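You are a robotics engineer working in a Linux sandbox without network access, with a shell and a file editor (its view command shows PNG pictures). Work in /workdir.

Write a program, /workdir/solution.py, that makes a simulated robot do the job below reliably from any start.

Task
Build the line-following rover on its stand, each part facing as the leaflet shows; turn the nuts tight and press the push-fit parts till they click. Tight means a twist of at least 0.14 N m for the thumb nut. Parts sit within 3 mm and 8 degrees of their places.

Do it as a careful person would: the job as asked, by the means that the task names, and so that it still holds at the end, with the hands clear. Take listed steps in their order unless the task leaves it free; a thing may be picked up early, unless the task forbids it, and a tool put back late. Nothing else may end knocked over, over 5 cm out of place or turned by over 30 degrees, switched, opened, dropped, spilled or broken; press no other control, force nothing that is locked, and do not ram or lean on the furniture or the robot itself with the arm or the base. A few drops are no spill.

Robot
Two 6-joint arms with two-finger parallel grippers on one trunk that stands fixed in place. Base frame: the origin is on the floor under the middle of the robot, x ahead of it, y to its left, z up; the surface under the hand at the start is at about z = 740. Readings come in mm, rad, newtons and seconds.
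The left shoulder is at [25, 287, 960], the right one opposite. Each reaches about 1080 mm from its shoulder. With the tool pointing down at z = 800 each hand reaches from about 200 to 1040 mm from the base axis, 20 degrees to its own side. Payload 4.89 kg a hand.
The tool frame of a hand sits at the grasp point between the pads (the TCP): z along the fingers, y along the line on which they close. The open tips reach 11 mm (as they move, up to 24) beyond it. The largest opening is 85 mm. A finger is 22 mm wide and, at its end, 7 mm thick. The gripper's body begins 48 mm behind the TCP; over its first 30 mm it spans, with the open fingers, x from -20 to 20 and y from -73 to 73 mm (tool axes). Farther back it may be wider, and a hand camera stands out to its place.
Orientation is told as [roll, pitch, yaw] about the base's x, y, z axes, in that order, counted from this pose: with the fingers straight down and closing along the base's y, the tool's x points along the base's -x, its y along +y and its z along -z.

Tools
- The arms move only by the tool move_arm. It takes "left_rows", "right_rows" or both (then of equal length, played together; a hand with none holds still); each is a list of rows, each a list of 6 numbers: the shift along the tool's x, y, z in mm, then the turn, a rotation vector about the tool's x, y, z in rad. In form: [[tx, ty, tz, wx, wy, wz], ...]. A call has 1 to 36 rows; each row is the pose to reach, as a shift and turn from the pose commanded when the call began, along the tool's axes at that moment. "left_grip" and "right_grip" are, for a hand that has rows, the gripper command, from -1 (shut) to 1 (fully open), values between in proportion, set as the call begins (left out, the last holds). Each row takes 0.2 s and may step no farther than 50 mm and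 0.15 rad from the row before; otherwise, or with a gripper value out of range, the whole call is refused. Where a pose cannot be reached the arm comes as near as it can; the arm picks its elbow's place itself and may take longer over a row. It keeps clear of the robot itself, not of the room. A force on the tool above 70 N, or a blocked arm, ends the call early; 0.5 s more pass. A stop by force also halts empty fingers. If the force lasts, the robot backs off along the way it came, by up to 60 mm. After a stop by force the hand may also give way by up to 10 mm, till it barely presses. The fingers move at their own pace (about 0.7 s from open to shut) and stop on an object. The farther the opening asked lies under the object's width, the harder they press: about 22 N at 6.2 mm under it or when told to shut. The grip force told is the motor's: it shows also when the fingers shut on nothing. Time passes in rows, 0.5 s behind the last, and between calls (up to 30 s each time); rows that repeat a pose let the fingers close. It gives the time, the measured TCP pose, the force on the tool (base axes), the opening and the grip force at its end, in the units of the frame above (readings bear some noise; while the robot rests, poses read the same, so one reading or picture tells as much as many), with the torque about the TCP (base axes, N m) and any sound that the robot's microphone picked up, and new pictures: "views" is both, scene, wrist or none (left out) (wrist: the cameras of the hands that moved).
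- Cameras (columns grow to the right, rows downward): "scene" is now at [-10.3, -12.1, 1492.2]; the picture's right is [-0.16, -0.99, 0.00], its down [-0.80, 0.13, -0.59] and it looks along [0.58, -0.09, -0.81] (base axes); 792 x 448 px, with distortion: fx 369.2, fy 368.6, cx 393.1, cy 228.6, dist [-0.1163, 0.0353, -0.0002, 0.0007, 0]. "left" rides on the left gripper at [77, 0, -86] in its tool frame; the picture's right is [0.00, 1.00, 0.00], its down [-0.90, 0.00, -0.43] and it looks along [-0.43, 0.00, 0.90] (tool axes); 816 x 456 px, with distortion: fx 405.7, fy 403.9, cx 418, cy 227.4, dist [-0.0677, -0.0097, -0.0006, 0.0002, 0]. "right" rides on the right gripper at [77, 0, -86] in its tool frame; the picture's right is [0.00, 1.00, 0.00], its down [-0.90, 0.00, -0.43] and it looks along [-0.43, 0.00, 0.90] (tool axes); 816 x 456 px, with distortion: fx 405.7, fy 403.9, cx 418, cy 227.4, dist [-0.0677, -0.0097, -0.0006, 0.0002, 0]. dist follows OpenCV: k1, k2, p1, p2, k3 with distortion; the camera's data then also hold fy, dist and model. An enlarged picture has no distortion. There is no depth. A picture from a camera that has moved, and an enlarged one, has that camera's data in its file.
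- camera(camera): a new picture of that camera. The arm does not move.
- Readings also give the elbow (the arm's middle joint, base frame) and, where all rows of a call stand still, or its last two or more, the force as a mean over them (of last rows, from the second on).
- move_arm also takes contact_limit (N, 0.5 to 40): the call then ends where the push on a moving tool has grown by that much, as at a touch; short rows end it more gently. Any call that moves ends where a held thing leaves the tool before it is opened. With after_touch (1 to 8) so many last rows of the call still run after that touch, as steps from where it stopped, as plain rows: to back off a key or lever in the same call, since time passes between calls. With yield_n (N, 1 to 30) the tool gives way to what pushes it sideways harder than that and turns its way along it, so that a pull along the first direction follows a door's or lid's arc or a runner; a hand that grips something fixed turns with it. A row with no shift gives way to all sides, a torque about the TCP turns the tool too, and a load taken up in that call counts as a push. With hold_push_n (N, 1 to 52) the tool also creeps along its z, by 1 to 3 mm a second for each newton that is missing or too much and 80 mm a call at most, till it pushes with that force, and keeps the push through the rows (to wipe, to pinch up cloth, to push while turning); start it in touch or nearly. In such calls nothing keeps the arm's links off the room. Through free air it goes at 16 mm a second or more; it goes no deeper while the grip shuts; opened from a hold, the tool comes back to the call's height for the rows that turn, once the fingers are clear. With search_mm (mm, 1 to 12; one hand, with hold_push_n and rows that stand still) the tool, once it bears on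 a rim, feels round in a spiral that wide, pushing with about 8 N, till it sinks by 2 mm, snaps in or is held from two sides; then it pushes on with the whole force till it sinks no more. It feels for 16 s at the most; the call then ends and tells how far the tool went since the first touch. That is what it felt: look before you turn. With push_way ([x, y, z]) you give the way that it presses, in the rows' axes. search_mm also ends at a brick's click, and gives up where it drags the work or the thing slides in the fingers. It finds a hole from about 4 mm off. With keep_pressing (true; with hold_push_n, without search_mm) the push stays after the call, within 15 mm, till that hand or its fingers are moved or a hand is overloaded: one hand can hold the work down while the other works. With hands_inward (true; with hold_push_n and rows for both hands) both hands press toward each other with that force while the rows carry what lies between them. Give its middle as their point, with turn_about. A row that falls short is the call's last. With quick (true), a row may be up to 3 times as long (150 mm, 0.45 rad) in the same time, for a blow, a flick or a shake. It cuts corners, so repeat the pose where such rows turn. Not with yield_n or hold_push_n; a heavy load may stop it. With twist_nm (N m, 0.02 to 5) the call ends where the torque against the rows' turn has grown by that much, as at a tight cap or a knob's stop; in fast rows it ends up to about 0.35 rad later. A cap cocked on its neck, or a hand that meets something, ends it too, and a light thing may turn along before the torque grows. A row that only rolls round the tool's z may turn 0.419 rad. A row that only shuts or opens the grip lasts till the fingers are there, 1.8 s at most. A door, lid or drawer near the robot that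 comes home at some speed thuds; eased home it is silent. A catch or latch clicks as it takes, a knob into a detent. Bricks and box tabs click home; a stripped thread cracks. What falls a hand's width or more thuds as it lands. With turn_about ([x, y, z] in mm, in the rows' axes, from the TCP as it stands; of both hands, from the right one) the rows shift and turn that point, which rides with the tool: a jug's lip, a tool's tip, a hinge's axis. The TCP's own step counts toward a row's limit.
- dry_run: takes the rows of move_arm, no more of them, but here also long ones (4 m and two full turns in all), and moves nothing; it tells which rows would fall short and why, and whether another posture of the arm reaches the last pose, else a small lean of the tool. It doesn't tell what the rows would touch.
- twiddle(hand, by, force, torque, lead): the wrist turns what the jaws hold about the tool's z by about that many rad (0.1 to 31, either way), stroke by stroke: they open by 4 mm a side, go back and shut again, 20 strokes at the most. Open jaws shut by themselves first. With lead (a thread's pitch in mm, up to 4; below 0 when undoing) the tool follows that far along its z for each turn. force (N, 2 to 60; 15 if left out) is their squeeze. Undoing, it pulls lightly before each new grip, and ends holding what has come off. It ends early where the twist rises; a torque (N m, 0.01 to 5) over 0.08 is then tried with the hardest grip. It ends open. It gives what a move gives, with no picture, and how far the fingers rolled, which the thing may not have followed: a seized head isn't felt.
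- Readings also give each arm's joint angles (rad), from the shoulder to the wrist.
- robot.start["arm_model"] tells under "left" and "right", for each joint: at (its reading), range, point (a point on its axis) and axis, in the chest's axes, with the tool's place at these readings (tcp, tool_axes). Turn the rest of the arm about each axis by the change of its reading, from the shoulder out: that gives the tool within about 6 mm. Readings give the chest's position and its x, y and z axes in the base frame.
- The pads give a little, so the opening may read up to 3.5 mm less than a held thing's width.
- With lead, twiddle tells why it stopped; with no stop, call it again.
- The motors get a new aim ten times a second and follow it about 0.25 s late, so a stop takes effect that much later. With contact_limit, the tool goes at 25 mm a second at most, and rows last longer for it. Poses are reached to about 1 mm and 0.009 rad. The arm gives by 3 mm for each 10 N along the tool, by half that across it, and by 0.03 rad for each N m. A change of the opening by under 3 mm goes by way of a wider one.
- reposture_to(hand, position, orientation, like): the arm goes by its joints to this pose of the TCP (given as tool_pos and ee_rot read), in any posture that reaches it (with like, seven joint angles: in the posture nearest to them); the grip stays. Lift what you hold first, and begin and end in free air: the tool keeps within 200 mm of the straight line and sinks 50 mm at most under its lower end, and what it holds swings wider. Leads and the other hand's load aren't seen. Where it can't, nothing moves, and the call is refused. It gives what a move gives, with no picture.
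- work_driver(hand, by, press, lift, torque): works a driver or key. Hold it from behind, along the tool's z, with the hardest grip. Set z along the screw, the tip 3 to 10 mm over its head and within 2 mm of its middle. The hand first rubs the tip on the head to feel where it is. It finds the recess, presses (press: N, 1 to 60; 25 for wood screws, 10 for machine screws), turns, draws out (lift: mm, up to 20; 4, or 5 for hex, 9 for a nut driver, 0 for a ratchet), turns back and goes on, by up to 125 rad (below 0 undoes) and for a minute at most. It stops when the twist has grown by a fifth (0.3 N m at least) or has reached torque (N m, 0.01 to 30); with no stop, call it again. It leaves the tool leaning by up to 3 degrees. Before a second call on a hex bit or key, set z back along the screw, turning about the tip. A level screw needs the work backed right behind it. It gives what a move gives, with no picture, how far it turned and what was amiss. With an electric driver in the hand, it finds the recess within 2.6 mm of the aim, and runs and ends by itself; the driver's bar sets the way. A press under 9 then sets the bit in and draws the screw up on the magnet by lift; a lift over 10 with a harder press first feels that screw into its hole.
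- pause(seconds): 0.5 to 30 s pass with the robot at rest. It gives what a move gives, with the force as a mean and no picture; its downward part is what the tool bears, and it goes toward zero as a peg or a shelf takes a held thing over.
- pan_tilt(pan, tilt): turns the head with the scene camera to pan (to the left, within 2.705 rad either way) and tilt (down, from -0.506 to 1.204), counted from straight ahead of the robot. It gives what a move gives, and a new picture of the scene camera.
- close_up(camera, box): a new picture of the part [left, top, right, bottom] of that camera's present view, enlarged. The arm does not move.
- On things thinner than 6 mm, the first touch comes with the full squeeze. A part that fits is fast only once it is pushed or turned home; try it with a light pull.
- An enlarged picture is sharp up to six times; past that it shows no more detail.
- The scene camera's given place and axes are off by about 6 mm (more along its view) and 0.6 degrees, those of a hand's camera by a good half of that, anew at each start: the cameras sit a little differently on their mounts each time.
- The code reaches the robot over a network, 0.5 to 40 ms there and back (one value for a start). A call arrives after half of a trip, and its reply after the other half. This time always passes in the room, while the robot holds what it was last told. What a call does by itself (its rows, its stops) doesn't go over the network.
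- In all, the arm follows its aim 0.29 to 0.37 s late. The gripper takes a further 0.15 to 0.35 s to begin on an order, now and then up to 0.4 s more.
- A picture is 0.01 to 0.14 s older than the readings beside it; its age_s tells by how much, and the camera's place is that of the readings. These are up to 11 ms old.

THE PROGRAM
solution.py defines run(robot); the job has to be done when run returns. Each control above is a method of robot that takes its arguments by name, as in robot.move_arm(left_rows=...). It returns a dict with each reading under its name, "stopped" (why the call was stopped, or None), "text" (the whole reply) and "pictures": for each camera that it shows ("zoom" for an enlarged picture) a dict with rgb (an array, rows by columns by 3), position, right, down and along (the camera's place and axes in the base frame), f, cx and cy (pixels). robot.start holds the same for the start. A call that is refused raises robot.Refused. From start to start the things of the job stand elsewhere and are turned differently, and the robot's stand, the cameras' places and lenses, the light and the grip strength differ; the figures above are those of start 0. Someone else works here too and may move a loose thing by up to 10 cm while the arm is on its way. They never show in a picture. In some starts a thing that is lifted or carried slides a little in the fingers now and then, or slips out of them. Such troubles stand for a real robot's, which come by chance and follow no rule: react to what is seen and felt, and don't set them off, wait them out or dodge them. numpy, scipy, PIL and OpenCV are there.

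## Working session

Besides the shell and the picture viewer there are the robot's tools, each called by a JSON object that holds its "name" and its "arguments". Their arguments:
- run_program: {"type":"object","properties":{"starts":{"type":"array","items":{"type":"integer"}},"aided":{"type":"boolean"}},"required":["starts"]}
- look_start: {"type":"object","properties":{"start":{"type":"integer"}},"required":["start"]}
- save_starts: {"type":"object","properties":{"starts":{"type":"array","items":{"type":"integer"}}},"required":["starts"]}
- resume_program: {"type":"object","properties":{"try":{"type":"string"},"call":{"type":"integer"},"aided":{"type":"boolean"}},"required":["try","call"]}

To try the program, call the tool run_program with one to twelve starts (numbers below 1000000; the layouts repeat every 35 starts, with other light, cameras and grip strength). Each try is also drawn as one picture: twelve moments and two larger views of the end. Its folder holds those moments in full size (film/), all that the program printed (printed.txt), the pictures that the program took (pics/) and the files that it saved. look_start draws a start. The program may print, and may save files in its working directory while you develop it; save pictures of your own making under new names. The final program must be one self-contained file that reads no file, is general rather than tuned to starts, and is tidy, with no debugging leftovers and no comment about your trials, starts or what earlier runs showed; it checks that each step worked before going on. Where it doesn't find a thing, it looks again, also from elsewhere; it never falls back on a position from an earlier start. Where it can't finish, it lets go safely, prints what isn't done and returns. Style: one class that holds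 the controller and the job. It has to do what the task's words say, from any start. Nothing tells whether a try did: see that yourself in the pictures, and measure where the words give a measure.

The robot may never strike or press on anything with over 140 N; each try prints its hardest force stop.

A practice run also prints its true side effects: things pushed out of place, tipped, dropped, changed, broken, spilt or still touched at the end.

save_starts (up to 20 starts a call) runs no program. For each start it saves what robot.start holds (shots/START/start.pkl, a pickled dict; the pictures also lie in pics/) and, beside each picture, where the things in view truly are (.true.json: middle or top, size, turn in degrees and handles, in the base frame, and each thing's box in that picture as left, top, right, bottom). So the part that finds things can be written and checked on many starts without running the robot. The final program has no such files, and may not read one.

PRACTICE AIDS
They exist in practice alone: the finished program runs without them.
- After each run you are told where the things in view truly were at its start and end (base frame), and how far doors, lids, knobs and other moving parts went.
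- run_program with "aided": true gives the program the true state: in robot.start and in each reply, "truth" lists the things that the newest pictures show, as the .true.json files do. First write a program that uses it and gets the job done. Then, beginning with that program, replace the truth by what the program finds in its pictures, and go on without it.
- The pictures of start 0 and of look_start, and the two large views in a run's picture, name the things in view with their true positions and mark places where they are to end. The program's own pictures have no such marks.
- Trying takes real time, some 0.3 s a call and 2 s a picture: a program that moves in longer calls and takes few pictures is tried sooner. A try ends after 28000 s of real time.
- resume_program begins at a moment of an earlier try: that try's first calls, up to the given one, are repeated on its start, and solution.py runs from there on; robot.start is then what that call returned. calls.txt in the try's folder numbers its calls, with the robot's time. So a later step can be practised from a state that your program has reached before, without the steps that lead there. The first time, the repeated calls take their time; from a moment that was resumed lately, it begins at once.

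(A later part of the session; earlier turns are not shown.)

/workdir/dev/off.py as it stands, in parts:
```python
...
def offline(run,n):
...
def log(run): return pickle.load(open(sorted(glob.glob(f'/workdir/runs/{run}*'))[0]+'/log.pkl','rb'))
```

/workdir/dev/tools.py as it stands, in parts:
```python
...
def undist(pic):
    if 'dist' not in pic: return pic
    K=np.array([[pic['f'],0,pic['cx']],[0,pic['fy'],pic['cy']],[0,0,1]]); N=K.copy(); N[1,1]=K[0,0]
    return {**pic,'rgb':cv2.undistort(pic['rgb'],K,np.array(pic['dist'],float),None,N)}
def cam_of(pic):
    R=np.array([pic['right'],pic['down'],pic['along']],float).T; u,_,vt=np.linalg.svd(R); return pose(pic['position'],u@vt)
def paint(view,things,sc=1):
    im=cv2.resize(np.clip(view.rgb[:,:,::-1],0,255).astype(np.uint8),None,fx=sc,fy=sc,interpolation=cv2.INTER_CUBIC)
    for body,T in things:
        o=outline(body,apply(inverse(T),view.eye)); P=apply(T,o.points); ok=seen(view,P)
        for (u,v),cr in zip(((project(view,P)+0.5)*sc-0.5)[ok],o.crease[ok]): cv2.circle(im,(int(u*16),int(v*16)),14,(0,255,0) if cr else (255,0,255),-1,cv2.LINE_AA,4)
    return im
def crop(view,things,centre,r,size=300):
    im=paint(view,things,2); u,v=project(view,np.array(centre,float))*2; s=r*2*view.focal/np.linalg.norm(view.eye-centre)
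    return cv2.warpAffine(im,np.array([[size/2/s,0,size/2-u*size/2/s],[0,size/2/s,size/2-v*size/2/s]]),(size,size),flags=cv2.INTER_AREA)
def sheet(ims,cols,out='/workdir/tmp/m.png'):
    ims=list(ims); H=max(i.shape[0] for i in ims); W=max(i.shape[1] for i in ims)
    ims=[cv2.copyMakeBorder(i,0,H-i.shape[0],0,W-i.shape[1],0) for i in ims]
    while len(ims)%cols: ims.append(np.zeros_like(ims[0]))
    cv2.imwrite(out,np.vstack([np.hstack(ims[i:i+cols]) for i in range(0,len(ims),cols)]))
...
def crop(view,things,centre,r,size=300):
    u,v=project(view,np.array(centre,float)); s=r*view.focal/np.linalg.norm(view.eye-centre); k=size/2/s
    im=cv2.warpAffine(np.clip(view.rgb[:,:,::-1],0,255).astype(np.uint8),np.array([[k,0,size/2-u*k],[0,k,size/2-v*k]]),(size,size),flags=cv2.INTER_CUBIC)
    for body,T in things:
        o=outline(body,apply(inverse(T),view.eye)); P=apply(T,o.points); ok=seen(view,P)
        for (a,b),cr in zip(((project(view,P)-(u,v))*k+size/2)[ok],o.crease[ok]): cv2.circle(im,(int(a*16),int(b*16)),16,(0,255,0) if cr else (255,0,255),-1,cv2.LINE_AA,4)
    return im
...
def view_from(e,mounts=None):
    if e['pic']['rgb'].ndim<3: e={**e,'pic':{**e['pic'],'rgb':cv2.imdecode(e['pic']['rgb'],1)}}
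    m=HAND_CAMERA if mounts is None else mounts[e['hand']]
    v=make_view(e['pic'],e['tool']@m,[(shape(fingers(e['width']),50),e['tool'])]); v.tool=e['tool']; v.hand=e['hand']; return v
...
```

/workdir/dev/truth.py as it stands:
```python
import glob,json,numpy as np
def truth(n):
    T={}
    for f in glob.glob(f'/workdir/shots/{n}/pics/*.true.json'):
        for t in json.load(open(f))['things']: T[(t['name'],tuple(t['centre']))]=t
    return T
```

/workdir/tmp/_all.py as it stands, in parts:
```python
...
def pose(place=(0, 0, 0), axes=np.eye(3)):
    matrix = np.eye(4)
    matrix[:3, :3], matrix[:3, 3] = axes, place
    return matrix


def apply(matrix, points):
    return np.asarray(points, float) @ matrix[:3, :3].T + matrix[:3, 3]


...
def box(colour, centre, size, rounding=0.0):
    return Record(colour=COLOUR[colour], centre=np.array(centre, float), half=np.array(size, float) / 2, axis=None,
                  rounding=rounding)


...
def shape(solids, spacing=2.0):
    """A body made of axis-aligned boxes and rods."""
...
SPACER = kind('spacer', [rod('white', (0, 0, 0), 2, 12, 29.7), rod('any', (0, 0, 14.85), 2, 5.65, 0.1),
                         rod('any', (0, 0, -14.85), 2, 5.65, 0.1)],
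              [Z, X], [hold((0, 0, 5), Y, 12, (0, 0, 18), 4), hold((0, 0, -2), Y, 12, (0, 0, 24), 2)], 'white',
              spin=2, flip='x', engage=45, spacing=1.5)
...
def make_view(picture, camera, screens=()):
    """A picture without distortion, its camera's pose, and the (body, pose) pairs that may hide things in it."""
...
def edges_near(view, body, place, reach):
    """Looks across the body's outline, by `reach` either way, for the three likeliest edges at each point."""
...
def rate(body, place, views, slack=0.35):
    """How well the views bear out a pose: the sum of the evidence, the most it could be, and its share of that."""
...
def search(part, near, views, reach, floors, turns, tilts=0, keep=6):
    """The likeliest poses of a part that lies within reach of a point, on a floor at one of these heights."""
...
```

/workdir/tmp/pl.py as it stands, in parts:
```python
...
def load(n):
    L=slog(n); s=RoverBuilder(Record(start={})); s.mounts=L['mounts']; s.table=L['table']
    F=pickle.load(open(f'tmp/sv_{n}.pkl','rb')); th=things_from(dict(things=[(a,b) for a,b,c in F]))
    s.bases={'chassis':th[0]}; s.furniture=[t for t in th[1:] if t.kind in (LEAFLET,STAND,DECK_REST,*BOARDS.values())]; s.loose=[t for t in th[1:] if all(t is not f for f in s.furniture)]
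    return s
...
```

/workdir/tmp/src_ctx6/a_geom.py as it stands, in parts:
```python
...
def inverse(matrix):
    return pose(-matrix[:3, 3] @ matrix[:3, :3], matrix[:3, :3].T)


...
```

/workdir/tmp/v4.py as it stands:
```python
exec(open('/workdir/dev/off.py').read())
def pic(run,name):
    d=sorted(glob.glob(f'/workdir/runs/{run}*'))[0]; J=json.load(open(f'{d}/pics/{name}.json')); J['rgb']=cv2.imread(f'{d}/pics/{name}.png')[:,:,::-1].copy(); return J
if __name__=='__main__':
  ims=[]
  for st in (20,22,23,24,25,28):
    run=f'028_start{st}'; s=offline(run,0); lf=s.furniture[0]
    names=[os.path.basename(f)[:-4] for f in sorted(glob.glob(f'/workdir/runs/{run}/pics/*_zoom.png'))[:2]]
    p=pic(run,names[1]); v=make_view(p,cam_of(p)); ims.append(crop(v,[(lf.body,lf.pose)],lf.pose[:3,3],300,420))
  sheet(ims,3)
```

```bash
cd /workdir && ls runs | tail -15 && grep -n "== 11" -A80 runs/028_start29/trace.txt | cut -c1-230 | head -130; head -5 runs/028_start29/trace.txt | cut -c1-400
```

```text
026_start18
026_start19
026_start3
026_start6
027_start3
028_start20
028_start21
028_start22
028_start23
028_start24
028_start25
028_start26
028_start27
028_start28
028_start29
135:[2173s c837] == 11 spacer
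136-[2185s c846]   places [[786, -131, 752], [734, 107, 752], [781, 107, 752], [746, 77, 772], [716, 12, 798]]
137-[2228s c854]  locate spacer False [ 789.5 -140.   744.4] z[ 0.01 -1.    0.  ] x[-0.5  -0.    0.87] moved [12.62  1.57] views [259, 260, 261] share -0.04 
138-[2248s c864]  locate spacer False [741.4  99.7 758. ] z[-1. -0. -0.] x[-0.   -0.17  0.99] moved [12.01  1.57] views [262, 263, 264] share -0.08 
139-[2248s c864]   follow 3 views (256, 258) doubtful [] missing 1
140-[2311s c911]   places [[711, 198, 752], [803, 196, 752], [691, 373, 752], [803, 168, 772], [728, 368, 752]]
141-[2366s c921]  locate spacer False [713.2 178.9 769. ] z[-0.27 -0.33  0.9 ] x[ 0.96 -0.05  0.27] moved [25.76  0.45] views [287, 288, 289] share -0.65 
142-[2382s c928]  locate spacer False [801.6 177.1 748.1] z[ 0. -1. -0.] x[-0.02 -0.    1.  ] moved [19.37  1.57] views [290, 291, 292] share -0.13 
143-[2382s c928]   follow 22 views (265, 286) doubtful [] missing 1
144-[2447s c975]   places [[583, 356, 752], [583, -377, 752], [583, 111, 752], [788, -377, 752], [553, -12, 752]]
145-[2472s c980]  locate spacer True [554.4  -6.9 754.6] z[ 0. -0.  1.] x[ 0.99 -0.1  -0.  ] moved [0.71 0.01] views [315, 316] share 0.2 
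146-[2521s c989]  locate spacer False [594.8 371.7 750.3] z[-1.  0.  0.] x[ 0.   -0.31  0.95] moved [19.77  1.57] views [317, 318, 319] share -0.22 
147-[2539s c999]  locate spacer False [ 590.2 -379.2  743.8] z[-1. -0.  0.] x[0.   0.32 0.95] moved [11.4   1.57] views [320, 321, 322] share -0.09 
148-[2539s c999]   follow 22 views (293, 314) doubtful [(array([554.,  -7., 755.]), np.float64(0.2))] missing 1
149-[2604s c1047]   places [[783, -374, 752], [553, -9, 752], [783, 113, 752], [581, -374, 752], [558, 331, 772]]
150-[2632s c1054]  locate spacer True [554.8  -6.9 754.5] z[-0.  0.  1.] x[ 0.99 -0.14  0.01] moved [1.24 0.01] views [345, 346, 347] share 0.21 
151-[2668s c1061]  locate spacer False [ 789.6 -369.9  744.7] z[ 0. -1. -0.] x[-0.01 -0.    1.  ] moved [10.84  1.57] views [348, 349, 350] share -0.12 
152-[2668s c1061]   follow 22 views (323, 344) doubtful [(array([555.,  -7., 755.]), np.float64(0.21))] missing 1
153-[2668s c1061]  HUNT spacer [757.86 -59.06 787.85] missing 0 [('[554.8  -6.9 754.5] z[-0.  0.  1.] x[ 0.99 -0.14  0.01]', np.float64(0.21), '')]
154-[2684s c1068]  locate spacer False [554.6  -7.  754.6] z[-0.  0.  1.] x[ 0.99 -0.16  0.  ] moved [0.24 0.  ] views [351, 352, 353] share 0.18 
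155-[2694s c1075]   places [[553, -11, 752], [585, -129, 752], [400, -177, 772], [585, 106, 752], [721, 146, 752]]
156-[2725s c1082]  locate spacer False [ 732.1 -160.8  761.6] z[-1. -0. -0.] x[-0.    0.15  0.99] moved [11.18  1.53] views [357, 358, 359] share -0.09 
157-[2757s c1087]  locate spacer True [554.4  -7.2 754.4] z[0.   0.01 1.  ] x[ 0.99 -0.15 -0.  ] moved [4.8  0.01] views [360, 361] share 0.31 
158-[2780s c1095]  locate spacer False [ 590.9 -130.8  744.1] z[-1. -0.  0.] x[ 0.   -0.3   0.95] moved [10.18  1.57] views [362, 363, 364] share -0.14 
159-[2780s c1095]   follow 3 views (354, 356) doubtful [] missing 1
160-[2844s c1143]   places [[708, 198, 752], [803, 196, 752], [691, 373, 752], [803, 166, 772], [1191, 368, 772]]
161-[2904s c1153]  locate spacer False [713.6 181.3 772.1] z[-0.18 -0.35  0.92] x[0.98 0.04 0.21] moved [26.67  0.41] views [387, 388, 389] share -0.66 
162-[2919s c1160]  locate spacer False [801.6 179.5 747.8] z[ 0.   -1.   -0.01] x[ 0.01 -0.01  1.  ] moved [17.1   1.56] views [390, 391, 392] share -0.16 
163-[2919s c1160]   follow 22 views (365, 386) doubtful [] missing 1
164-[2981s c1207]   places [[583, 356, 752], [788, -377, 752], [583, -377, 752], [583, 111, 752], [788, 111, 752]]
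165-[3048s c1217]  locate spacer False [592.8 371.6 750.7] z[-1. -0. -0.] x[-0.   -0.32  0.95] moved [18.48  1.57] views [415, 416, 417] share -0.12 
166-[3069s c1227]  locate spacer False [ 780.1 -379.2  743.9] z[-1.  0.  0.] x[ 0.   -0.56  0.83] moved [11.89  1.57] views [418, 419, 420] share -0.08 
167-[3069s c1227]   follow 22 views (393, 414) doubtful [] missing 1
168-[3136s c1275]   places [[783, -374, 752], [553, -9, 752], [783, 113, 752], [581, -374, 752], [581, 111, 752]]
169-[3198s c1282]  locate spacer False [ 789.5 -369.5  744.6] z[-0.   -1.    0.01] x[0.01 0.01 1.  ] moved [11.02  1.57] views [443, 444, 445] share -0.1 
170-[3207s c1287]  locate spacer True [554.5  -6.9 754.8] z[0.   0.01 1.  ] x[ 1.   -0.07 -0.  ] moved [3.54 0.01] views [446, 447] share 0.26 
171-[3207s c1287]   follow 22 views (421, 442) doubtful [] missing 1
172-[3207s c1287]  HUNT spacer [554.56  -6.97 754.6 ] missing 1 []
173-[3217s c1294]   places [[786, -131, 752], [734, 107, 752], [779, 104, 772], [639, 92, 752], [716, 12, 798]]
174-[3277s c1302]  locate spacer False [ 789.6 -140.5  744.2] z[ 0. -1. -0.] x[ 0.03 -0.    1.  ] moved [13.07  1.57] views [451, 452, 453] share -0.06 
175-[3299s c1312]  locate spacer False [739.7  98.1 745.7] z[-1.   -0.    0.01] x[0.   0.59 0.8 ] moved [12.58  1.57] views [454, 455, 456] share -0.23 
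176-[3299s c1312]   follow 3 views (448, 450) doubtful [] missing 1
177-[3356s c1358]   places [[708, 198, 752], [803, 196, 752], [691, 373, 752], [801, 166, 772], [913, -555, 772]]
178-[3409s c1368]  locate spacer False [718.5 180.8 772.5] z[ 0.   -0.27  0.96] x[1.   0.01 0.  ] moved [28.72  0.27] views [479, 480, 481] share -0.7 
179-[3425s c1375]  locate spacer False [801.7 175.7 747.8] z[ 0. -1.  0.] x[0.04 0.   1.  ] moved [20.74  1.57] views [482, 483, 484] share -0.19 
180-[3425s c1375]   follow 22 views (457, 478) doubtful [] missing 1
181-[3487s c1422]   places [[583, 356, 752], [788, -377, 752], [583, -377, 752], [583, 111, 752], [553, -9, 752]]
182-[3510s c1429]  locate spacer False [554.7  -6.9 754.6] z[-0.  0.  1.] x[ 0.9  -0.43  0.  ] moved [1.1  0.01] views [507, 508, 509] share 0.16 
183-[3538s c1436]  locate spacer True [675.   42.  771.7] z[-0.98  0.   -0.18] x[-0.17  0.16  0.97] moved [18.02  0.12] views [510, 511] share 0.43 
184-[3570s c1443]  locate spacer False [593.3 361.  756.8] z[-1. -0.  0.] x[0.   0.15 0.99] moved [12.2   1.57] views [512, 513, 514] share -0.1 
185-[3588s c1453]  locate spacer False [ 780.1 -379.1  744. ] z[-1.    0.01  0.01] x[0.02 0.58 0.82] moved [11.82  1.56] views [515, 516, 517] share -0.16 
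186-[3588s c1453]   follow 22 views (485, 506) doubtful [] missing 1
187-[3654s c1501]   places [[783, -374, 752], [553, -9, 752], [578, -377, 752], [783, 113, 752], [581, 111, 752]]
188-[3681s c1508]  locate spacer False [554.7  -7.  754.6] z[-0. -0.  1.] x[ 0.99 -0.11  0.  ] moved [0.98 0.01] views [540, 541, 542] share 0.17 
189-[3721s c1515]  locate spacer False [ 779.8 -379.2  744.9] z[-1.   -0.01 -0.  ] x[-0.    0.29  0.96] moved [9.65 1.57] views [543, 544, 545] share -0.08 
190-[3721s c1515]   follow 22 views (518, 539) doubtful [] missing 1
191-[3721s c1515]  HUNT spacer [757.86 -59.06 787.85] missing 1 []
192-[3721s c1515] STEP FAILED
193-[3721s c1515] == 12 deck
194-[3734s c1522]  locate deck True [916.1 308.  744.2] z[0. 0. 1.] x[-0. -1.  0.] moved [0.52 0.01] views [546, 547] share 0.85 
195-[3736s c1522]  plan  left w 57 open 70 cost 0.0 take z [-0. -0. -1.] goal [739.6 -10.2 827.2] z[ 0.  0. -1.] x[-1. -0. -0.] spare 60
196-[3747s c1530]  take w 56.6 [ 0.49  0.   -0.55 -0.04  0.28 -0.17] view 548
197-[3753s c1534]  aim held [-0.11 -0.22 -0.36 -0.12  0.18  0.2 ] base [ 0.45 -0.02 -0.13 -0.08  0.07 -0.13] view 549
198-[3758s c1540]    adv 5.5 [-0.2 -0.4 17. ] 12.0:-1(1,0,0) [-0.7 -0.1 12. ] F [1.5, 0.4, -0.8] w 56.6
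199-[3785s c1555]    adv 8 [-0.7 -0.1 12. ] 3.1:-0!touch 3.0:-0 1.6:-0 -0.2:1!touch -0.1:0 -0.3:2 -0.3:2 -0.4:5 -0.4:4 -0.4:6 -0.4:6 -0.4:9 -0.4:7 -0.4:3(0,2,0) -0.3:1 [-0.4 -0.4 -0.3] F [-0.4, -0.4, 0.3] w 56.6
200-[3789s c1559]  seated view 550 [-0.29 -0.67 -0.07  0.17  0.06  0.37] share 0.78 owed 0 base [-0.04  0.24 -0.11 -0.02 -0.09  0.01]
201-[3789s c1559] == 13 thumb nut
202-[3851s c1605]  album 22 551
203-[3860s c1610]  locate thumb nut True [595.2 -73.2 746.5] z[0.01 0.03 1.  ] x[ 1.    0.01 -0.01] moved [2.08 0.26] views [573, 574] share 0.71 
204-[3863s c1610]  plan  right w 21 open 34 cost 0.0 take z [-0.01 -0.03 -1.  ] goal [681.9  34.  838.3] z[ 0.  0. -1.] x[ 0.71 -0.71  0.  ] spare 284
205-[3871s c1617]  take w 20.8 [-0.37  0.   -0.52  0.13 -0.08 -0.21] view 575
206-[3881s c1621]  aim held [ 0.03 -0.18 -0.2  -0.22  0.5   0.  ] base [ 0.52  0.25  0.18 -0.04 -0.04  0.15] view 576
207-[3887s c1627]    adv 5.5 [-0.5  0.4 13.2] 6.4:1(2,-1,0) [-0.9  0.9  6.4] F [2.4, -1.0, 0.6] w 20.8
208-[3896s c1633]    adv 5 [-0.9  0.9  6.4] 4.6:-0!touch 4.6:2 4.6:3(-2,-0,-0) 4.5:5(-4,-1,-0) 4.5:3(-3,-1,-0) 4.5:1(-2,-0,-0) [-0.4  1.   4.5] F [-2.6, 0.3, 1.8] w 20.8
209-[3948s c1636]    twiddle [681.5, 34.8, 837.0] ['fingers rolled: 20.246', 'strokes: 7']
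210-[4007s c1642]    twiddle [681.6, 34.3, 836.9] ['fingers rolled: 15.708', 'strokes: 6']
211-[4028s c1644]    twiddle [681.1, 33.7, 838.0] ['fingers rolled: 2.217', 'strokes: 3', 'stopped: the twist at the wrist rose to the torque asked for']
212-[4028s c1644]  tighten owed 0 [-1.4  0.1  0.3]
213-[4031s c1648]  seated view 577 [-0.08 -0.03 -0.03 -0.21  0.88  0.  ] share 0.74 owed 0 base [-0.63 -0.38 -0.09  0.13 -0.01 -0.11]
214-[4031s c1648] == 14 thumb nut
215-[4040s c1653]  locate thumb nut True [ 824.6 -184.3  746.8] z[0.04 0.01 1.  ] x[ 0.99 -0.14 -0.03] moved [1.92 0.32] views [578, 579] share 0.39 
[ 646s c73] chassis [735.  -10.1 772.3] z[ 0. -0.  1.] x[ 1. -0.  0.] [('left', array([-5.66, -2.97,  3.33,  0.16,  0.34,  0.17])), ('right', array([-0.48, -1.74, -3.68, -0.07,  0.12, -0.11]))] missing {'cell': 1} weak [('thumb nut', np.float64(0.31)), ('spacer', np.float64(0.31))]
[ 646s c73] == 0 red motor
[ 665s c78]  locate red motor True [568.9 313.2 758.1] z[-0.25  0.01  0.97] x[-0.8  -0.57 -0.2 ] moved [0.27 0.04] views [30, 31] share 0.67 
[ 671s c78]  plan  left w 21.6 open 34.6 cost 0.0 take z [ 0.25 -0.01 -0.97] goal [794.6  32.9 805.6] z[ 0. -0. -1.] x[-1.  0. -0.] spare 145
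[ 678s c84]  take w 20.9 [-0.04  0.   -0.41 -0.04 -0.02 -0.19] view 32
```

```bash
cd /workdir && cat dev/off.py dev/tools.py tmp/sv1.py tmp/h1.py; cat dev/ed.py; ls shots | tr '\n' ' '
```

```text
"""offline builder from a run's saved state"""
import glob,json,pickle,time,os
exec(open('/workdir/dev/tools.py').read())
KINDS.update({'b1':BOARDS[1],'b-1':BOARDS[-1]})
np.set_printoptions(precision=2,suppress=True,linewidth=200)
def offline(run,n):
    run=sorted(glob.glob(f'/workdir/runs/{run}*'))[0]; S=json.load(open(run+'/states.json'))[str(n)]
    s=RoverBuilder(Record(start={})); up=lambda p: thing(KINDS[p[0]],np.array(p[1]))
    s.table=S['table']; s.mounts={h:np.array(m) for h,m in S['mounts'].items()}; s.bases={k:up(p) for k,p in S['bases'].items()}
    s.furniture=[up(p) for p in S['furniture']]; s.loose=[up(p) for p in S['loose']]; s.to_do=list(STEPS[S['n']:])
    for k,base in s.bases.items():
        fit=[st for st in STEPS[:S['n']] if st.kind is not DECK and st.on==k]
        if (k,len(fit)) not in _BODY: _BODY[k,len(fit)]=shape(base.body.solids+[x for st in fit for x in moved(st.kind.body.solids,st.pose)],base.body.spacing)
        base.body=_BODY[k,len(fit)]
    s.done=list(STEPS[:S['n']])
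    return s
_BODY={}
def log(run): return pickle.load(open(sorted(glob.glob(f'/workdir/runs/{run}*'))[0]+'/log.pkl','rb'))
exec(open('/workdir/dev/lib.py').read())
def undist(pic):
    if 'dist' not in pic: return pic
    K=np.array([[pic['f'],0,pic['cx']],[0,pic['fy'],pic['cy']],[0,0,1]]); N=K.copy(); N[1,1]=K[0,0]
    return {**pic,'rgb':cv2.undistort(pic['rgb'],K,np.array(pic['dist'],float),None,N)}
def cam_of(pic):
    R=np.array([pic['right'],pic['down'],pic['along']],float).T; u,_,vt=np.linalg.svd(R); return pose(pic['position'],u@vt)
def paint(view,things,sc=1):
    im=cv2.resize(np.clip(view.rgb[:,:,::-1],0,255).astype(np.uint8),None,fx=sc,fy=sc,interpolation=cv2.INTER_CUBIC)
    for body,T in things:
        o=outline(body,apply(inverse(T),view.eye)); P=apply(T,o.points); ok=seen(view,P)
        for (u,v),cr in zip(((project(view,P)+0.5)*sc-0.5)[ok],o.crease[ok]): cv2.circle(im,(int(u*16),int(v*16)),14,(0,255,0) if cr else (255,0,255),-1,cv2.LINE_AA,4)
    return im
def crop(view,things,centre,r,size=300):
    im=paint(view,things,2); u,v=project(view,np.array(centre,float))*2; s=r*2*view.focal/np.linalg.norm(view.eye-centre)
    return cv2.warpAffine(im,np.array([[size/2/s,0,size/2-u*size/2/s],[0,size/2/s,size/2-v*size/2/s]]),(size,size),flags=cv2.INTER_AREA)
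def sheet(ims,cols,out='/workdir/tmp/m.png'):
    ims=list(ims); H=max(i.shape[0] for i in ims); W=max(i.shape[1] for i in ims)
    ims=[cv2.copyMakeBorder(i,0,H-i.shape[0],0,W-i.shape[1],0) for i in ims]
    while len(ims)%cols: ims.append(np.zeros_like(ims[0]))
    cv2.imwrite(out,np.vstack([np.hstack(ims[i:i+cols]) for i in range(0,len(ims),cols)]))
def brief(T): return f"{T[:3,3].round(1)} z{T[:3,2].round(2)} x{T[:3,0].round(2)}"
def crop(view,things,centre,r,size=300):
    u,v=project(view,np.array(centre,float)); s=r*view.focal/np.linalg.norm(view.eye-centre); k=size/2/s
    im=cv2.warpAffine(np.clip(view.rgb[:,:,::-1],0,255).astype(np.uint8),np.array([[k,0,size/2-u*k],[0,k,size/2-v*k]]),(size,size),flags=cv2.INTER_CUBIC)
    for body,T in things:
        o=outline(body,apply(inverse(T),view.eye)); P=apply(T,o.points); ok=seen(view,P)
        for (a,b),cr in zip(((project(view,P)-(u,v))*k+size/2)[ok],o.crease[ok]): cv2.circle(im,(int(a*16),int(b*16)),16,(0,255,0) if cr else (255,0,255),-1,cv2.LINE_AA,4)
    return im
KINDS={k.name:k for k in [RED_MOTOR,BLUE_MOTOR,WHEEL,CELL,SENSOR,SPACER,DECK,NUT,CONTROLLER,SONAR,MAST,CHASSIS,STAND,DECK_REST,LEAFLET]}
def view_from(e,mounts=None):
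    if e['pic']['rgb'].ndim<3: e={**e,'pic':{**e['pic'],'rgb':cv2.imdecode(e['pic']['rgb'],1)}}
    m=HAND_CAMERA if mounts is None else mounts[e['hand']]
    v=make_view(e['pic'],e['tool']@m,[(shape(fingers(e['width']),50),e['tool'])]); v.tool=e['tool']; v.hand=e['hand']; return v
def things_from(D):
    return [thing(KINDS.get(n) or BOARDS[1 if T[1,3]>D['things'][0][1][1,3] else -1],T) for n,T in D['things']]
exec(open('/workdir/dev/sv.py').read())
import sys
_settle=settle; TR=[]
def settle(part,g,v,*a):
    r=_settle(part,g,v,*a); TR.append(r[0]); return r
for n in map(int,sys.argv[1:]):
    s,V=builder(n); t0=time.process_time(); out=[]
    middle, extent = apply(s.chassis, WORK_AREA[0]), WORK_AREA[1]
    for part in (DECK,DECK_REST,CONTROLLER, RED_MOTOR, BLUE_MOTOR, SONAR, WHEEL, CELL, MAST, SENSOR, NUT, SPACER):
        TR.clear()
        if part is DECK_REST:
            s.find_deck_rest(V,middle,extent)
        else: s.find_parts(part,V,middle,extent)
        got=[t for t in s.known() if t.kind is part]
        if part is DECK_REST: out.append(str((got[0].pose-s.chassis)[:3,3].round()))
        out.append(part.name[:6]+':'+' '.join(f"{'*' if any(f.pose is t.pose for t in got) else ''}{f.share*100:.0f}" for f in TR))
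    print(n,f'{time.process_time()-t0:.0f}s',' | '.join(out),compare(n,[(t.kind.name,t.pose) for t in s.loose if 'motor' not in t.kind.name]),flush=True)
    pickle.dump([(t.kind.name,t.pose,t.share) for t in s.known()],open(f'tmp/sv_{n}.pkl','wb'))
exec(open('/workdir/dev/off.py').read())
for run,n,first,kind_ in (('026_start16',11,155,SPACER),('026_start10',8,107,SPACER),('026_start6',16,290,NUT),('026_start0',18,290,SONAR)):
    s=offline(run,n); L=log(run); E=L['log'][first:first+3]; V=[view_from(e,L['mounts']) for e in E]
    near=E[0]['point']; t0=time.process_time()
    c=[t for t in s.loose if t.kind is kind_]
    if s.missing(kind_)==0: s.forget(min(c,key=lambda t:np.linalg.norm((t.pose-s.seat_of(STEPS[n]))[:3,3])))
    pl=s.places_for(kind_,V,near,(170,170))
    print(run,kind_.name,'near',near.round(),'missing',s.missing(kind_),'places',[p.round().astype(int).tolist() for p in pl[:6]])
    print('   ',[(brief(t.pose),round(t.share,2)) for t in s.identify(kind_,V,pl,2)],'|',[(brief(t.pose),round(t.share,2)) for t in s.identify(kind_,V,[near],1,reach=55)],round(time.process_time()-t0))
A,B,C,D,V,J=['/workdir/src/'+x for x in('a_geom.py','b_shape.py','c_parts.py','d_arm.py','e_vision.py','f_job.py')]
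T='/workdir/dev/tail_log.py'
def sub(f,a,b,many=False):
    s=open(f).read(); assert s.count(a)==1 or (many and s.count(a)),(f,a,s.count(a))
    open(f,'w').write(s.replace(a,b))
def span(f,a,b,new):
    s=open(f).read(); i=s.index(a); j=s.index(b,i+1); open(f,'w').write(s[:i]+new+s[j:])
0 1 10 11 12 13 14 15 16 17 18 19 2 3 4 5 6 7 8 9 
```

```bash
cd /workdir && cat dev/lib.py dev/sv.py && cat > tmp/q1.py <<'E'
exec(open('/workdir/dev/off.py').read())
L=log('028_start29'); ims=[]
T=pose((554.6,-7,754.6))
for n in (315,316,351,352,353,360,361,446,447,540,541,542):
    v=view_from(L['log'][n],L['mounts'])
    f=rate(SPACER.body,T,[v])
    e=edges_near(v,SPACER.body,T,1.05); near=np.exp(-0.5*e.found**2/(0.35**2+e.grain**2)); oe=(2*np.minimum(e.worth*near,0.8).max(1)-0.6)@e.length
    print(n,round(f.share,2),'edges',round(oe/e.length.sum(),2),round(e.length.sum()),'faces',round((f.total-oe)/(f.amount-e.length.sum()),2),round(f.amount-e.length.sum()))
    ims.append(crop(v,[],T[:3,3],25,250))
sheet(ims,6)
E
python tmp/q1.py
```

```text
import glob,pickle,sys,time
_src=''.join(open(f).read() for f in sorted(glob.glob('/workdir/src/[a-z]_*.py')))
open('/workdir/tmp/_all.py','w').write(_src)
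exec(compile(_src,'/workdir/tmp/_all.py','exec'),globals())
np.set_printoptions(precision=2,suppress=True,linewidth=160)
"""offline survey check against truth"""
exec(open('/workdir/dev/off.py').read()); exec(open('/workdir/dev/truth.py').read())
RUNS={0:'016_start0',2:'016_start2',**{n:f'019_start{n}' for n in range(3,11)},**{n:f'020_start{n}' for n in [1]+list(range(11,20))}}
def rundir(n): return '/workdir/runs/'+RUNS[n]
def slog(n): return pickle.load(open(rundir(n)+'/log.pkl','rb'))
def compare(n,things):
    T=[t for t in truth(n).values()]; out=[]
    for name,P in things:
        if name in('chassis','stand','board','leaflet','deck rest'): continue
        key={'red motor':'motor','blue motor':'motor','deck':'deck','thumb nut':'nut','sonar':'sonar'}.get(name,name)
        c=[t for t in T if key in t['name']]
        b=KINDS[name].body; mid=apply(P,(b.low+b.high)/2)
        if c:
            t=min(c,key=lambda t:np.linalg.norm(mid-t['centre'])); d=np.linalg.norm(mid-t['centre'])
            if d>6: out.append(f"{name}@{mid.round()} d={d:.0f}")
    return out
def builder(n):
    """a builder with chassis and furniture found, and the sweep's views"""
    L=slog(n); s=RoverBuilder(Record(start={})); s.mounts=L['mounts']; s.table=L['table']; th=things_from(L)
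    s.bases={'chassis':th[0]}; s.furniture=[t for t in th[1:] if t.kind in (LEAFLET,STAND,*BOARDS.values())]
    s.old=[t for t in th[1:] if all(t is not f for f in s.furniture)]
    return s,[view_from(e,L['mounts']) for e in L['log'][:30] if e['radius']==400]
315 0.18 edges 0.3 79 faces -0.06 42
316 0.16 edges 0.26 79 faces -0.03 43
351 0.15 edges 0.28 78 faces -0.08 42
352 0.16 edges 0.27 79 faces -0.02 43
353 0.21 edges 0.36 95 faces -0.03 61
360 0.41 edges 0.51 77 faces 0.21 41
361 0.15 edges 0.26 79 faces -0.05 43
446 0.32 edges 0.46 78 faces 0.05 42
447 0.12 edges 0.22 79 faces -0.07 42
540 0.11 edges 0.22 79 faces -0.1 43
541 0.16 edges 0.26 79 faces -0.03 43
542 0.2 edges 0.34 95 faces -0.02 60
```

View /workdir/tmp/m.png

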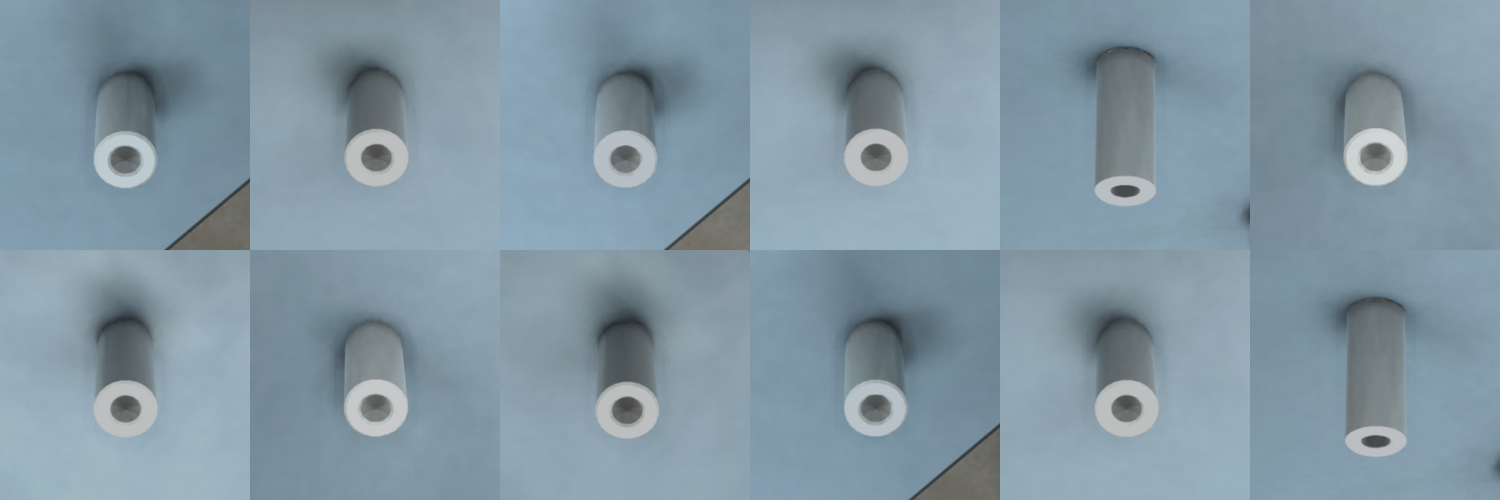

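```bash
cd /workdir && grep -H " locate " runs/02[3-8]*/trace.txt | python3 -c "
import sys,re,collections
for l in sys.stdin:
    m=re.search(r'runs/(\S+)/trace.txt:.* locate (.+?) (True|False) (\[.*?\]) z(\[.*?\]).*views (\[.*?\]) share (\S+)(.*)',l)
    if m and 0.02<float(m[7])<0.3: print(m[1],m[2],m[3],m[4],m[5],m[6],m[7],m[8][:60])
"
```

```text
026_start0 controller True [ 502.  -199.9  772. ] [ 0.01 -1.   -0.  ] [282, 283] 0.29  TRUE long spacer d[ 30 147  15] tilt 0
026_start10 spacer True [500.5 488.1 751.5] [ 0.07 -1.    0.01] [132, 133] 0.23  TRUE long spacer d[  72 -151   11] tilt 0
026_start10 spacer False [499.1 492.3 751. ] [ 0.07 -1.   -0.02] [135, 136, 137] 0.06  TRUE long spacer d[  74 -155   12] tilt 0
026_start10 spacer True [501.2 488.2 751. ] [ 0.07 -1.    0.02] [175, 176] 0.25  TRUE long spacer d[  72 -151   12] tilt 0
026_start10 spacer False [499.2 492.  751.1] [ 0.07 -1.   -0.04] [178, 179, 180] 0.06  TRUE long spacer d[  74 -155   12] tilt 0
026_start10 spacer False [670.5 490.4 756.8] [-0.   -1.    0.01] [184, 185, 186] 0.03  TRUE long spacer d[ -97 -153    6] tilt 0
026_start10 spacer True [503.7 489.8 760.1] [ 0.07 -1.   -0.01] [196, 197] 0.22  TRUE long spacer d[  69 -153    3] tilt 0
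026_start10 spacer False [670.4 490.4 757.2] [-0.01 -1.    0.03] [230, 231, 232] 0.05  TRUE top deck d[ 102 -288    3] tilt 0
026_start10 spacer False [585.  488.3 758.3] [-0.06 -0.99  0.1 ] [236, 237, 238] 0.08  TRUE top deck d[ 187 -286    2] tilt 0
026_start10 spacer True [497.5 466.8 751.2] [ 0.09 -1.    0.01] [242, 243] 0.2  TRUE top deck d[ 275 -265    9] tilt 0
026_start10 spacer False [496.3 470.5 751.3] [ 0.1  -0.99 -0.04] [245, 246, 247] 0.05  TRUE top deck d[ 276 -268    9] tilt 0
026_start10 spacer True [500.9 469.7 759.5] [ 0.1 -1.  -0. ] [251, 252] 0.23  TRUE top deck d[ 271 -268    1] tilt 0
026_start10 spacer True [602.4 442.  760.8] [-1.    0.06  0.  ] [263, 264] 0.2  TRUE top deck d[ 170 -240   -1] tilt 0
026_start13 thumb nut True [ 561.5 -122.1  747. ] [-0.01  0.02  1.  ] [147, 148] 0.29  TRUE line sensor d[91 86 35] tilt 0
026_start13 controller True [ 754.5 -255.2  767.5] [-0.01 -1.    0.  ] [201, 202, 203] 0.28  TRUE rover wheel d[ 60 177  16] tilt 90
026_start15 thumb nut True [ 759.6 -417.8  754.4] [ 0.01 -0.02  1.  ] [169, 170] 0.29  TRUE thumb nut d[0 0 0] tilt 0
026_start16 spacer True [599.5 438.4 751.8] [ 0.07 -1.    0.01] [177, 178] 0.22  TRUE top deck d[ 329 -179    3] tilt 6
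026_start16 spacer True [599.1 442.  751.7] [ 0.07 -1.   -0.01] [180, 181] 0.25  TRUE top deck d[ 329 -183    3] tilt 6
026_start16 spacer True [599.3 441.8 751.7] [ 0.07 -1.   -0.01] [183, 184] 0.23  TRUE top deck d[ 329 -183    3] tilt 6
026_start16 spacer True [599.  441.9 751.5] [ 0.07 -1.   -0.01] [189, 190] 0.24  TRUE top deck d[ 329 -183    4] tilt 6
026_start16 spacer True [599.3 441.9 751.4] [ 0.07 -1.   -0.01] [195, 196] 0.24  TRUE top deck d[ 329 -183    4] tilt 6
026_start16 spacer True [599.2 441.9 751.6] [ 0.07 -1.   -0.01] [198, 199] 0.24  TRUE top deck d[ 329 -183    3] tilt 6
026_start16 spacer True [599.3 441.9 751.6] [ 0.07 -1.   -0.02] [204, 205] 0.25  TRUE top deck d[ 329 -183    3] tilt 6
026_start19 wheel True [ 813.8 -109.8  761.5] [-0.37 -0.88 -0.3 ] [154, 155] 0.27  TRUE rover wheel d[ 0 -3  1] tilt 171
026_start3 cell False [812.6 234.2 772.5] [-0.19 -0.01  0.98] [179, 180, 181] 0.1  TRUE battery cell d[1 6 7] tilt 135
026_start3 line sensor False [761.8 647.7 754.3] [0.19 0.34 0.92] [375, 376, 377] 0.06  TRUE long spacer d[  78 -134    1] tilt 0
026_start3 line sensor False [762.1 647.7 755.7] [ 0.37  0.07 -0.93] [397, 398, 399] 0.05  TRUE long spacer d[  78 -134   -1] tilt 0
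026_start3 line sensor False [759.4 638.1 759.3] [ 0.39 -0.76  0.52] [435, 436, 437] 0.03  TRUE long spacer d[  81 -124   -4] tilt 0
026_start3 line sensor False [760.5 645.6 756.1] [0.33 0.22 0.92] [523, 524, 525] 0.12  TRUE long spacer d[  80 -132   -1] tilt 0
026_start3 line sensor False [759.4 639.1 759.9] [-0.13  0.69 -0.71] [580, 581, 582] 0.11  TRUE long spacer d[  81 -125   -5] tilt 0
026_start3 line sensor False [761.1 646.1 756. ] [ 0.19 -0.4   0.9 ] [668, 669, 670] 0.08  TRUE long spacer d[  79 -132   -1] tilt 0
026_start3 line sensor False [761.9 649.8 753.7] [0.2  0.12 0.97] [766, 767, 768] 0.06  TRUE long spacer d[  78 -136    1] tilt 0
026_start3 line sensor False [761.  645.6 757.1] [ 0.18 -0.51  0.84] [788, 789, 790] 0.07  TRUE long spacer d[  79 -132   -2] tilt 0
026_start3 spacer True [693.1 191.5 781.8] [-0.92 -0.4  -0.03] [805, 806] 0.26  TRUE line sensor d[-13 -19 -28] tilt 90
026_start3 spacer True [849.2 178.7 773.8] [-0.92 -0.38  0.09] [817, 818] 0.26  TRUE gear motor d[  6   5 -12] tilt 14
026_start3 spacer True [849.4 179.  775.1] [-0.91 -0.4   0.07] [820, 821] 0.27  TRUE gear motor d[  6   5 -13] tilt 14
026_start3 spacer True [851.7 173.1 774.4] [-0.93 -0.34  0.1 ] [826, 827] 0.29  TRUE gear motor d[  5   4 -12] tilt 14
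026_start3 spacer True [851.1 173.7 774.3] [-0.93 -0.35  0.09] [832, 833] 0.27  TRUE gear motor d[  6   4 -12] tilt 14
026_start3 spacer True [852.  176.3 776.9] [-0.89 -0.25  0.39] [835, 836] 0.27  TRUE gear motor d[  5   1 -15] tilt 12
026_start3 spacer True [853.6 178.6 775.8] [-0.93 -0.29  0.21] [838, 839] 0.29  TRUE gear motor d[  3  -2 -14] tilt 12
026_start3 spacer True [854.5 182.  776.4] [-0.88 -0.28  0.37] [841, 842] 0.24  TRUE gear motor d[  4   1 -14] tilt 12
026_start3 spacer True [853.7 183.8 775.8] [-0.92 -0.32  0.2 ] [844, 845] 0.29  TRUE gear motor d[  5   2 -14] tilt 12
026_start3 spacer False [853.3 198.3 771.3] [-0.9  -0.37  0.21] [847, 848, 849] 0.18  TRUE gear motor d[ 2  1 -9] tilt 13
028_start23 thumb nut True [ 904.9 -212.2  746.2] [ 0.   -0.01  1.  ] [153, 154] 0.29  
028_start24 thumb nut True [491.  -59.5 746.2] [ 0.01 -0.01  1.  ] [199, 200] 0.28  
028_start28 spacer True [782.4 225.9 754.4] [-0.01  0.01  1.  ] [114, 115] 0.29  
028_start29 spacer False [554.7  -7.  754.5] [-0.    0.01  1.  ] [136, 137, 138] 0.19  
028_start29 spacer True [554.6  -6.9 754.7] [ 0. -0.  1.] [148, 149, 150] 0.2  
028_start29 spacer False [970.8 304.8 737.1] [ 0.   -1.   -0.01] [179, 180, 181] 0.03  
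028_start29 spacer True [554.6  -6.8 754.6] [-0.  0.  1.] [235, 236, 237] 0.21  
028_start29 spacer True [554.4  -6.9 754.6] [ 0. -0.  1.] [315, 316] 0.2  
028_start29 spacer True [554.8  -6.9 754.5] [-0.  0.  1.] [345, 346, 347] 0.21  
028_start29 spacer False [554.6  -7.  754.6] [-0.  0.  1.] [351, 352, 353] 0.18  
028_start29 spacer True [554.5  -6.9 754.8] [0.   0.01 1.  ] [446, 447] 0.26  
028_start29 spacer False [554.7  -6.9 754.6] [-0.  0.  1.] [507, 508, 509] 0.16  
028_start29 spacer False [554.7  -7.  754.6] [-0. -0.  1.] [540, 541, 542] 0.17  
```

```bash
cd /workdir && for f in runs/028*/trace.txt; do head -1 $f | sed 's/.*missing/missing/' | cut -c1-200; done; grep -c "TAKE FAILED" runs/02[3-8]*/trace.txt | grep -v ":0"
```

```text
missing {} weak []
missing {} weak []
missing {} weak []
missing {} weak [('spacer', np.float64(0.34))]
missing {} weak [('thumb nut', np.float64(0.31))]
missing {} weak [('controller', np.float64(0.33))]
missing {} weak [('thumb nut', np.float64(0.24))]
missing {} weak []
missing {} weak [('thumb nut', np.float64(0.33))]
missing {'cell': 1} weak [('thumb nut', np.float64(0.31)), ('spacer', np.float64(0.31))]
runs/026_start0/trace.txt:4
runs/026_start10/trace.txt:5
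runs/026_start12/trace.txt:2
runs/026_start13/trace.txt:3
runs/026_start15/trace.txt:1
runs/026_start16/trace.txt:11
runs/026_start19/trace.txt:1
runs/026_start3/trace.txt:13
runs/026_start6/trace.txt:2
runs/028_start24/trace.txt:2
runs/028_start26/trace.txt:1
runs/028_start29/trace.txt:1
```

```bash
cd /workdir && grep -B3 -A1 "TAKE FAILED" runs/028*/trace.txt | cut -c1-220; cat > tmp/q2.py <<'E'
exec(open('/workdir/dev/off.py').read())
ims=[]
for run,ns in (('026_start10',(132,184,236,263)),('026_start16',(177,)),('026_start3',(523,))):
    L=log(run); C=L['things'][0][1]
    for n in ns:
        e=L['log'][n]; v=view_from(e,L['mounts']); print(run,n,apply(inverse(C),e['point']).round())
        ims.append(cv2.resize(v.rgb[:,:,::-1],(480,268)))
sheet(ims,3)
E
python tmp/q2.py
```

```text
runs/028_start24/trace.txt-[ 679s c106]  locate blue motor True [ 895.3 -224.9  750.5] z[-0. -0.  1.] x[ 0.98 -0.2   0.  ] moved [0.84 0.02] views [35, 36] share 0.74 
runs/028_start24/trace.txt-[ 688s c106]  plan  right w 21.6 open 28.6 cost 0.4 take z [ 0.26 -0.05 -0.96] goal [738.6  96.9 807.8] z[ 0.26 -0.   -0.97] x[-0.97  0.   -0.26] spare 137
runs/028_start24/trace.txt-[ 695s c110]    . {'contact_limit': 5} d [ 876.8 -222.   789.7] F [1.7, 1.0, -0.9] w 29.2 ['touch']
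runs/028_start24/trace.txt:[ 696s c111]  TAKE FAILED w 29.2 False view 37
runs/028_start24/trace.txt-[ 708s c116]  locate blue motor True [ 895.2 -225.   751. ] z[0.01 0.   1.  ] x[ 0.98 -0.19 -0.01] moved [0.47 0.01] views [38, 39] share 0.78 
--
runs/028_start24/trace.txt-[2801s c949] == 18 sonar
runs/028_start24/trace.txt-[2813s c955]  locate sonar True [ 660.5 -293.   764.6] z[-0. -0.  1.] x[-0.25 -0.97 -0.  ] moved [1.07 0.01] views [209, 210] share 0.73 
runs/028_start24/trace.txt-[2815s c955]  plan  right w 44 open 57 cost 0.0 take z [ 0.  0. -1.] goal [633.7 141.  850.1] z[-0. -0. -1.] x[-1.    0.02  0.  ] spare 303
runs/028_start24/trace.txt:[2820s c957]  TAKE FAILED w 57.2 False view 211
runs/028_start24/trace.txt-[2840s c964]  locate sonar False [ 660.8 -274.1  769.9] z[ 0.3  -0.93  0.21] x[-0.95 -0.3   0.06] moved [19.58  1.67] views [212, 213, 214] share -0.6 
--
runs/028_start26/trace.txt-[1171s c373] == 7 line sensor
runs/028_start26/trace.txt-[1188s c379]  locate line sensor True [ 698.5 -404.4  750.1] z[0.01 0.   1.  ] x[ 0.23  0.97 -0.  ] moved [0.76 0.02] views [76, 77] share 0.81 
runs/028_start26/trace.txt-[1190s c379]  plan  right w 16 open 29 cost 0.0 take z [-0.01 -0.   -1.  ] goal [501.  -35.2 805.6] z[ 0.  0. -1.] x[-1.  0. -0.] spare 288
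runs/028_start26/trace.txt:[1202s c392]  TAKE FAILED w 28.9 False view 78
runs/028_start26/trace.txt-[1224s c399]  locate line sensor False [ 694.7 -387.9  761.9] z[ 0.5   0.08 -0.86] x[-0.58 -0.71 -0.4 ] moved [20.72  2.72] views [79, 80, 81] share -0.68 
--
runs/028_start29/trace.txt-[1122s c307]  HUNT cell [727.63 -26.05 783.45] missing 0 [('[813.5 449.1 748.5] z[ 0.01 -0.44  0.9 ] x[-1.    0.    0.01]', np.float64(0.74), '')]
runs/028_start29/trace.txt-[1131s c312]  locate cell True [813.6 449.  748.5] z[ 0.01 -0.46  0.89] x[-1.    0.    0.02] moved [0.21 0.  ] views [88, 89] share 0.76 
runs/028_start29/trace.txt-[1132s c312]  plan  left w 18 open 31 cost 0.0 take z [-0.02  0.   -1.  ] goal [727.6 -26.  803.2] z[ 0. -0. -1.] x[1. 0. 0.] spare 168
runs/028_start29/trace.txt:[1141s c320]  TAKE FAILED w 30.6 False view 90
runs/028_start29/trace.txt-[1158s c328]  locate cell False [804.8 421.5 779.3] z[-0.79  0.36 -0.49] x[-0.55 -0.08  0.83] moved [42.18  0.97] views [91, 92, 93] share -0.59 
026_start10 132 [-133.  502.  -16.]
026_start10 184 [ 40. 500. -15.]
026_start10 236 [-51. 501. -18.]
026_start10 263 [-29. 464. -21.]
026_start16 177 [-135.  498.  -20.]
026_start3 523 [ 44. 495. -15.]
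```

View /workdir/tmp/m.png

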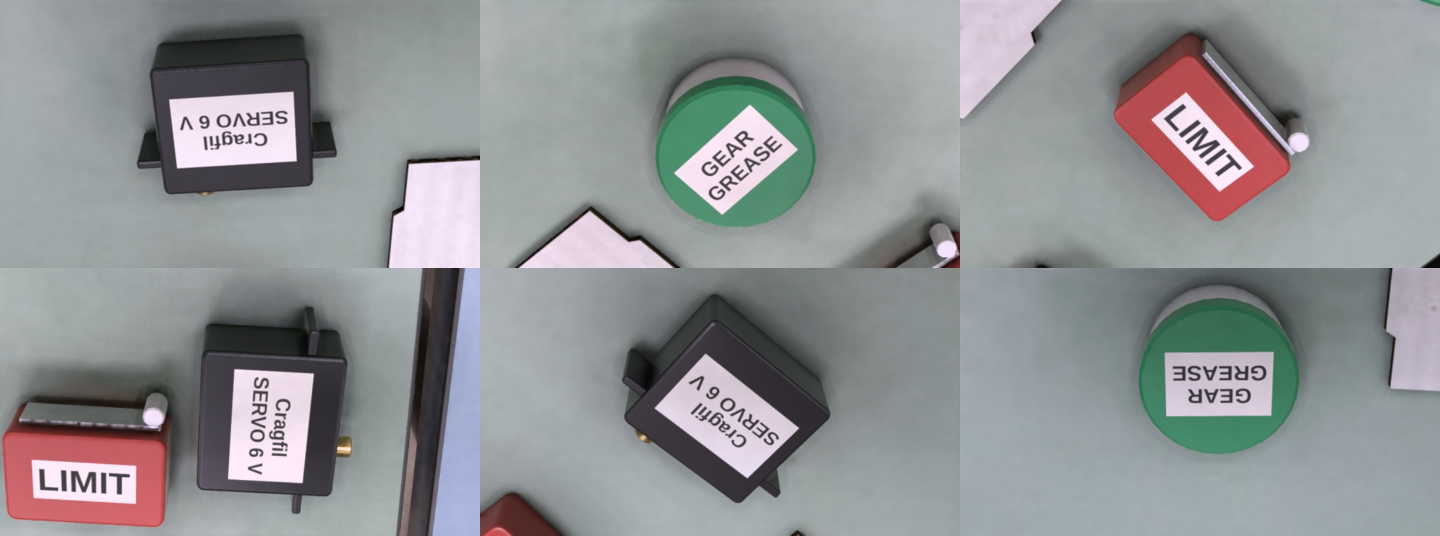

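```bash
cd /workdir && ls -t tmp/*.py | head -6; ls runs/028_start20 runs/028_start20/pics | head -30; cat $(ls -t tmp/v*.py | head -1)
```

```text
tmp/_all.py
tmp/q2.py
tmp/q1.py
tmp/v9.py
tmp/v8.py
tmp/e5.py
runs/028_start20:
calls.txt
film
film.png
log.pkl
pics
printed.txt
solution.py
states.json
trace.txt

runs/028_start20/pics:
000_left.json
000_left.png
000_right.json
000_right.png
000_scene.json
000_scene.png
004_scene.json
004_scene.png
005_zoom.json
005_zoom.png
006_scene.json
006_scene.png
007_zoom.json
007_zoom.png
010_zoom.json
010_zoom.png
012_zoom.json
012_zoom.png
__name__='x'; exec(open('/workdir/tmp/v4.py').read())
ims=[]
for st in (20,22,23,24,26,29):
    run=f'028_start{st}'; s=offline(run,0); p=undist(pic(run,'004_scene')); v=make_view(p,cam_of(p)); c=s.chassis[:3,3]
    ys,xs=np.meshgrid(np.arange(1100,-1100,-3.5),np.arange(700,-300,-3.5)); G=np.stack([xs+c[0],ys+c[1],0*xs+740],-1)
    im=sample(v.rgb,project(v,G))[...,::-1].copy()
    for y in (-600,-450,450,600): cv2.line(im,(int((1100-y)/3.5),0),(int((1100-y)/3.5),300),(0,0,255),1)
    cv2.line(im,(0,int(400/3.5)),(700,int(400/3.5)),(0,0,255),1); ims.append(im)
sheet(ims,2)
```

```bash
cd /workdir && cat > tmp/q3.py <<'E'
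exec(open('/workdir/dev/off.py').read())
import PIL.Image
def pic(run,name):
    p=json.load(open(f'/workdir/runs/{run}/pics/{name}.json')); p['rgb']=np.array(PIL.Image.open(f'/workdir/runs/{run}/pics/{name}.png').convert('RGB')); return p
__name__='x'; exec(open('/workdir/tmp/v4.py').read())
ims=[]
A=shape([box('white',(-45,502,-17),(240,64,30)),box('white',(300,780,98),(300,300,260)),box('white',(500,-850,98),(200,300,260)),box('white',(100,-720,-7),(500,300,50))],8)
for st in (20,23,26,29):
    run=f'028_start{st}'; s=offline(run,0); p=undist(pic(run,'004_scene')); v=make_view(p,cam_of(p))
    im=paint(v,[(A,s.chassis)],1); ims.append(im)
sheet(ims,2)
E
python tmp/q3.py
```

```text
(no output)
```

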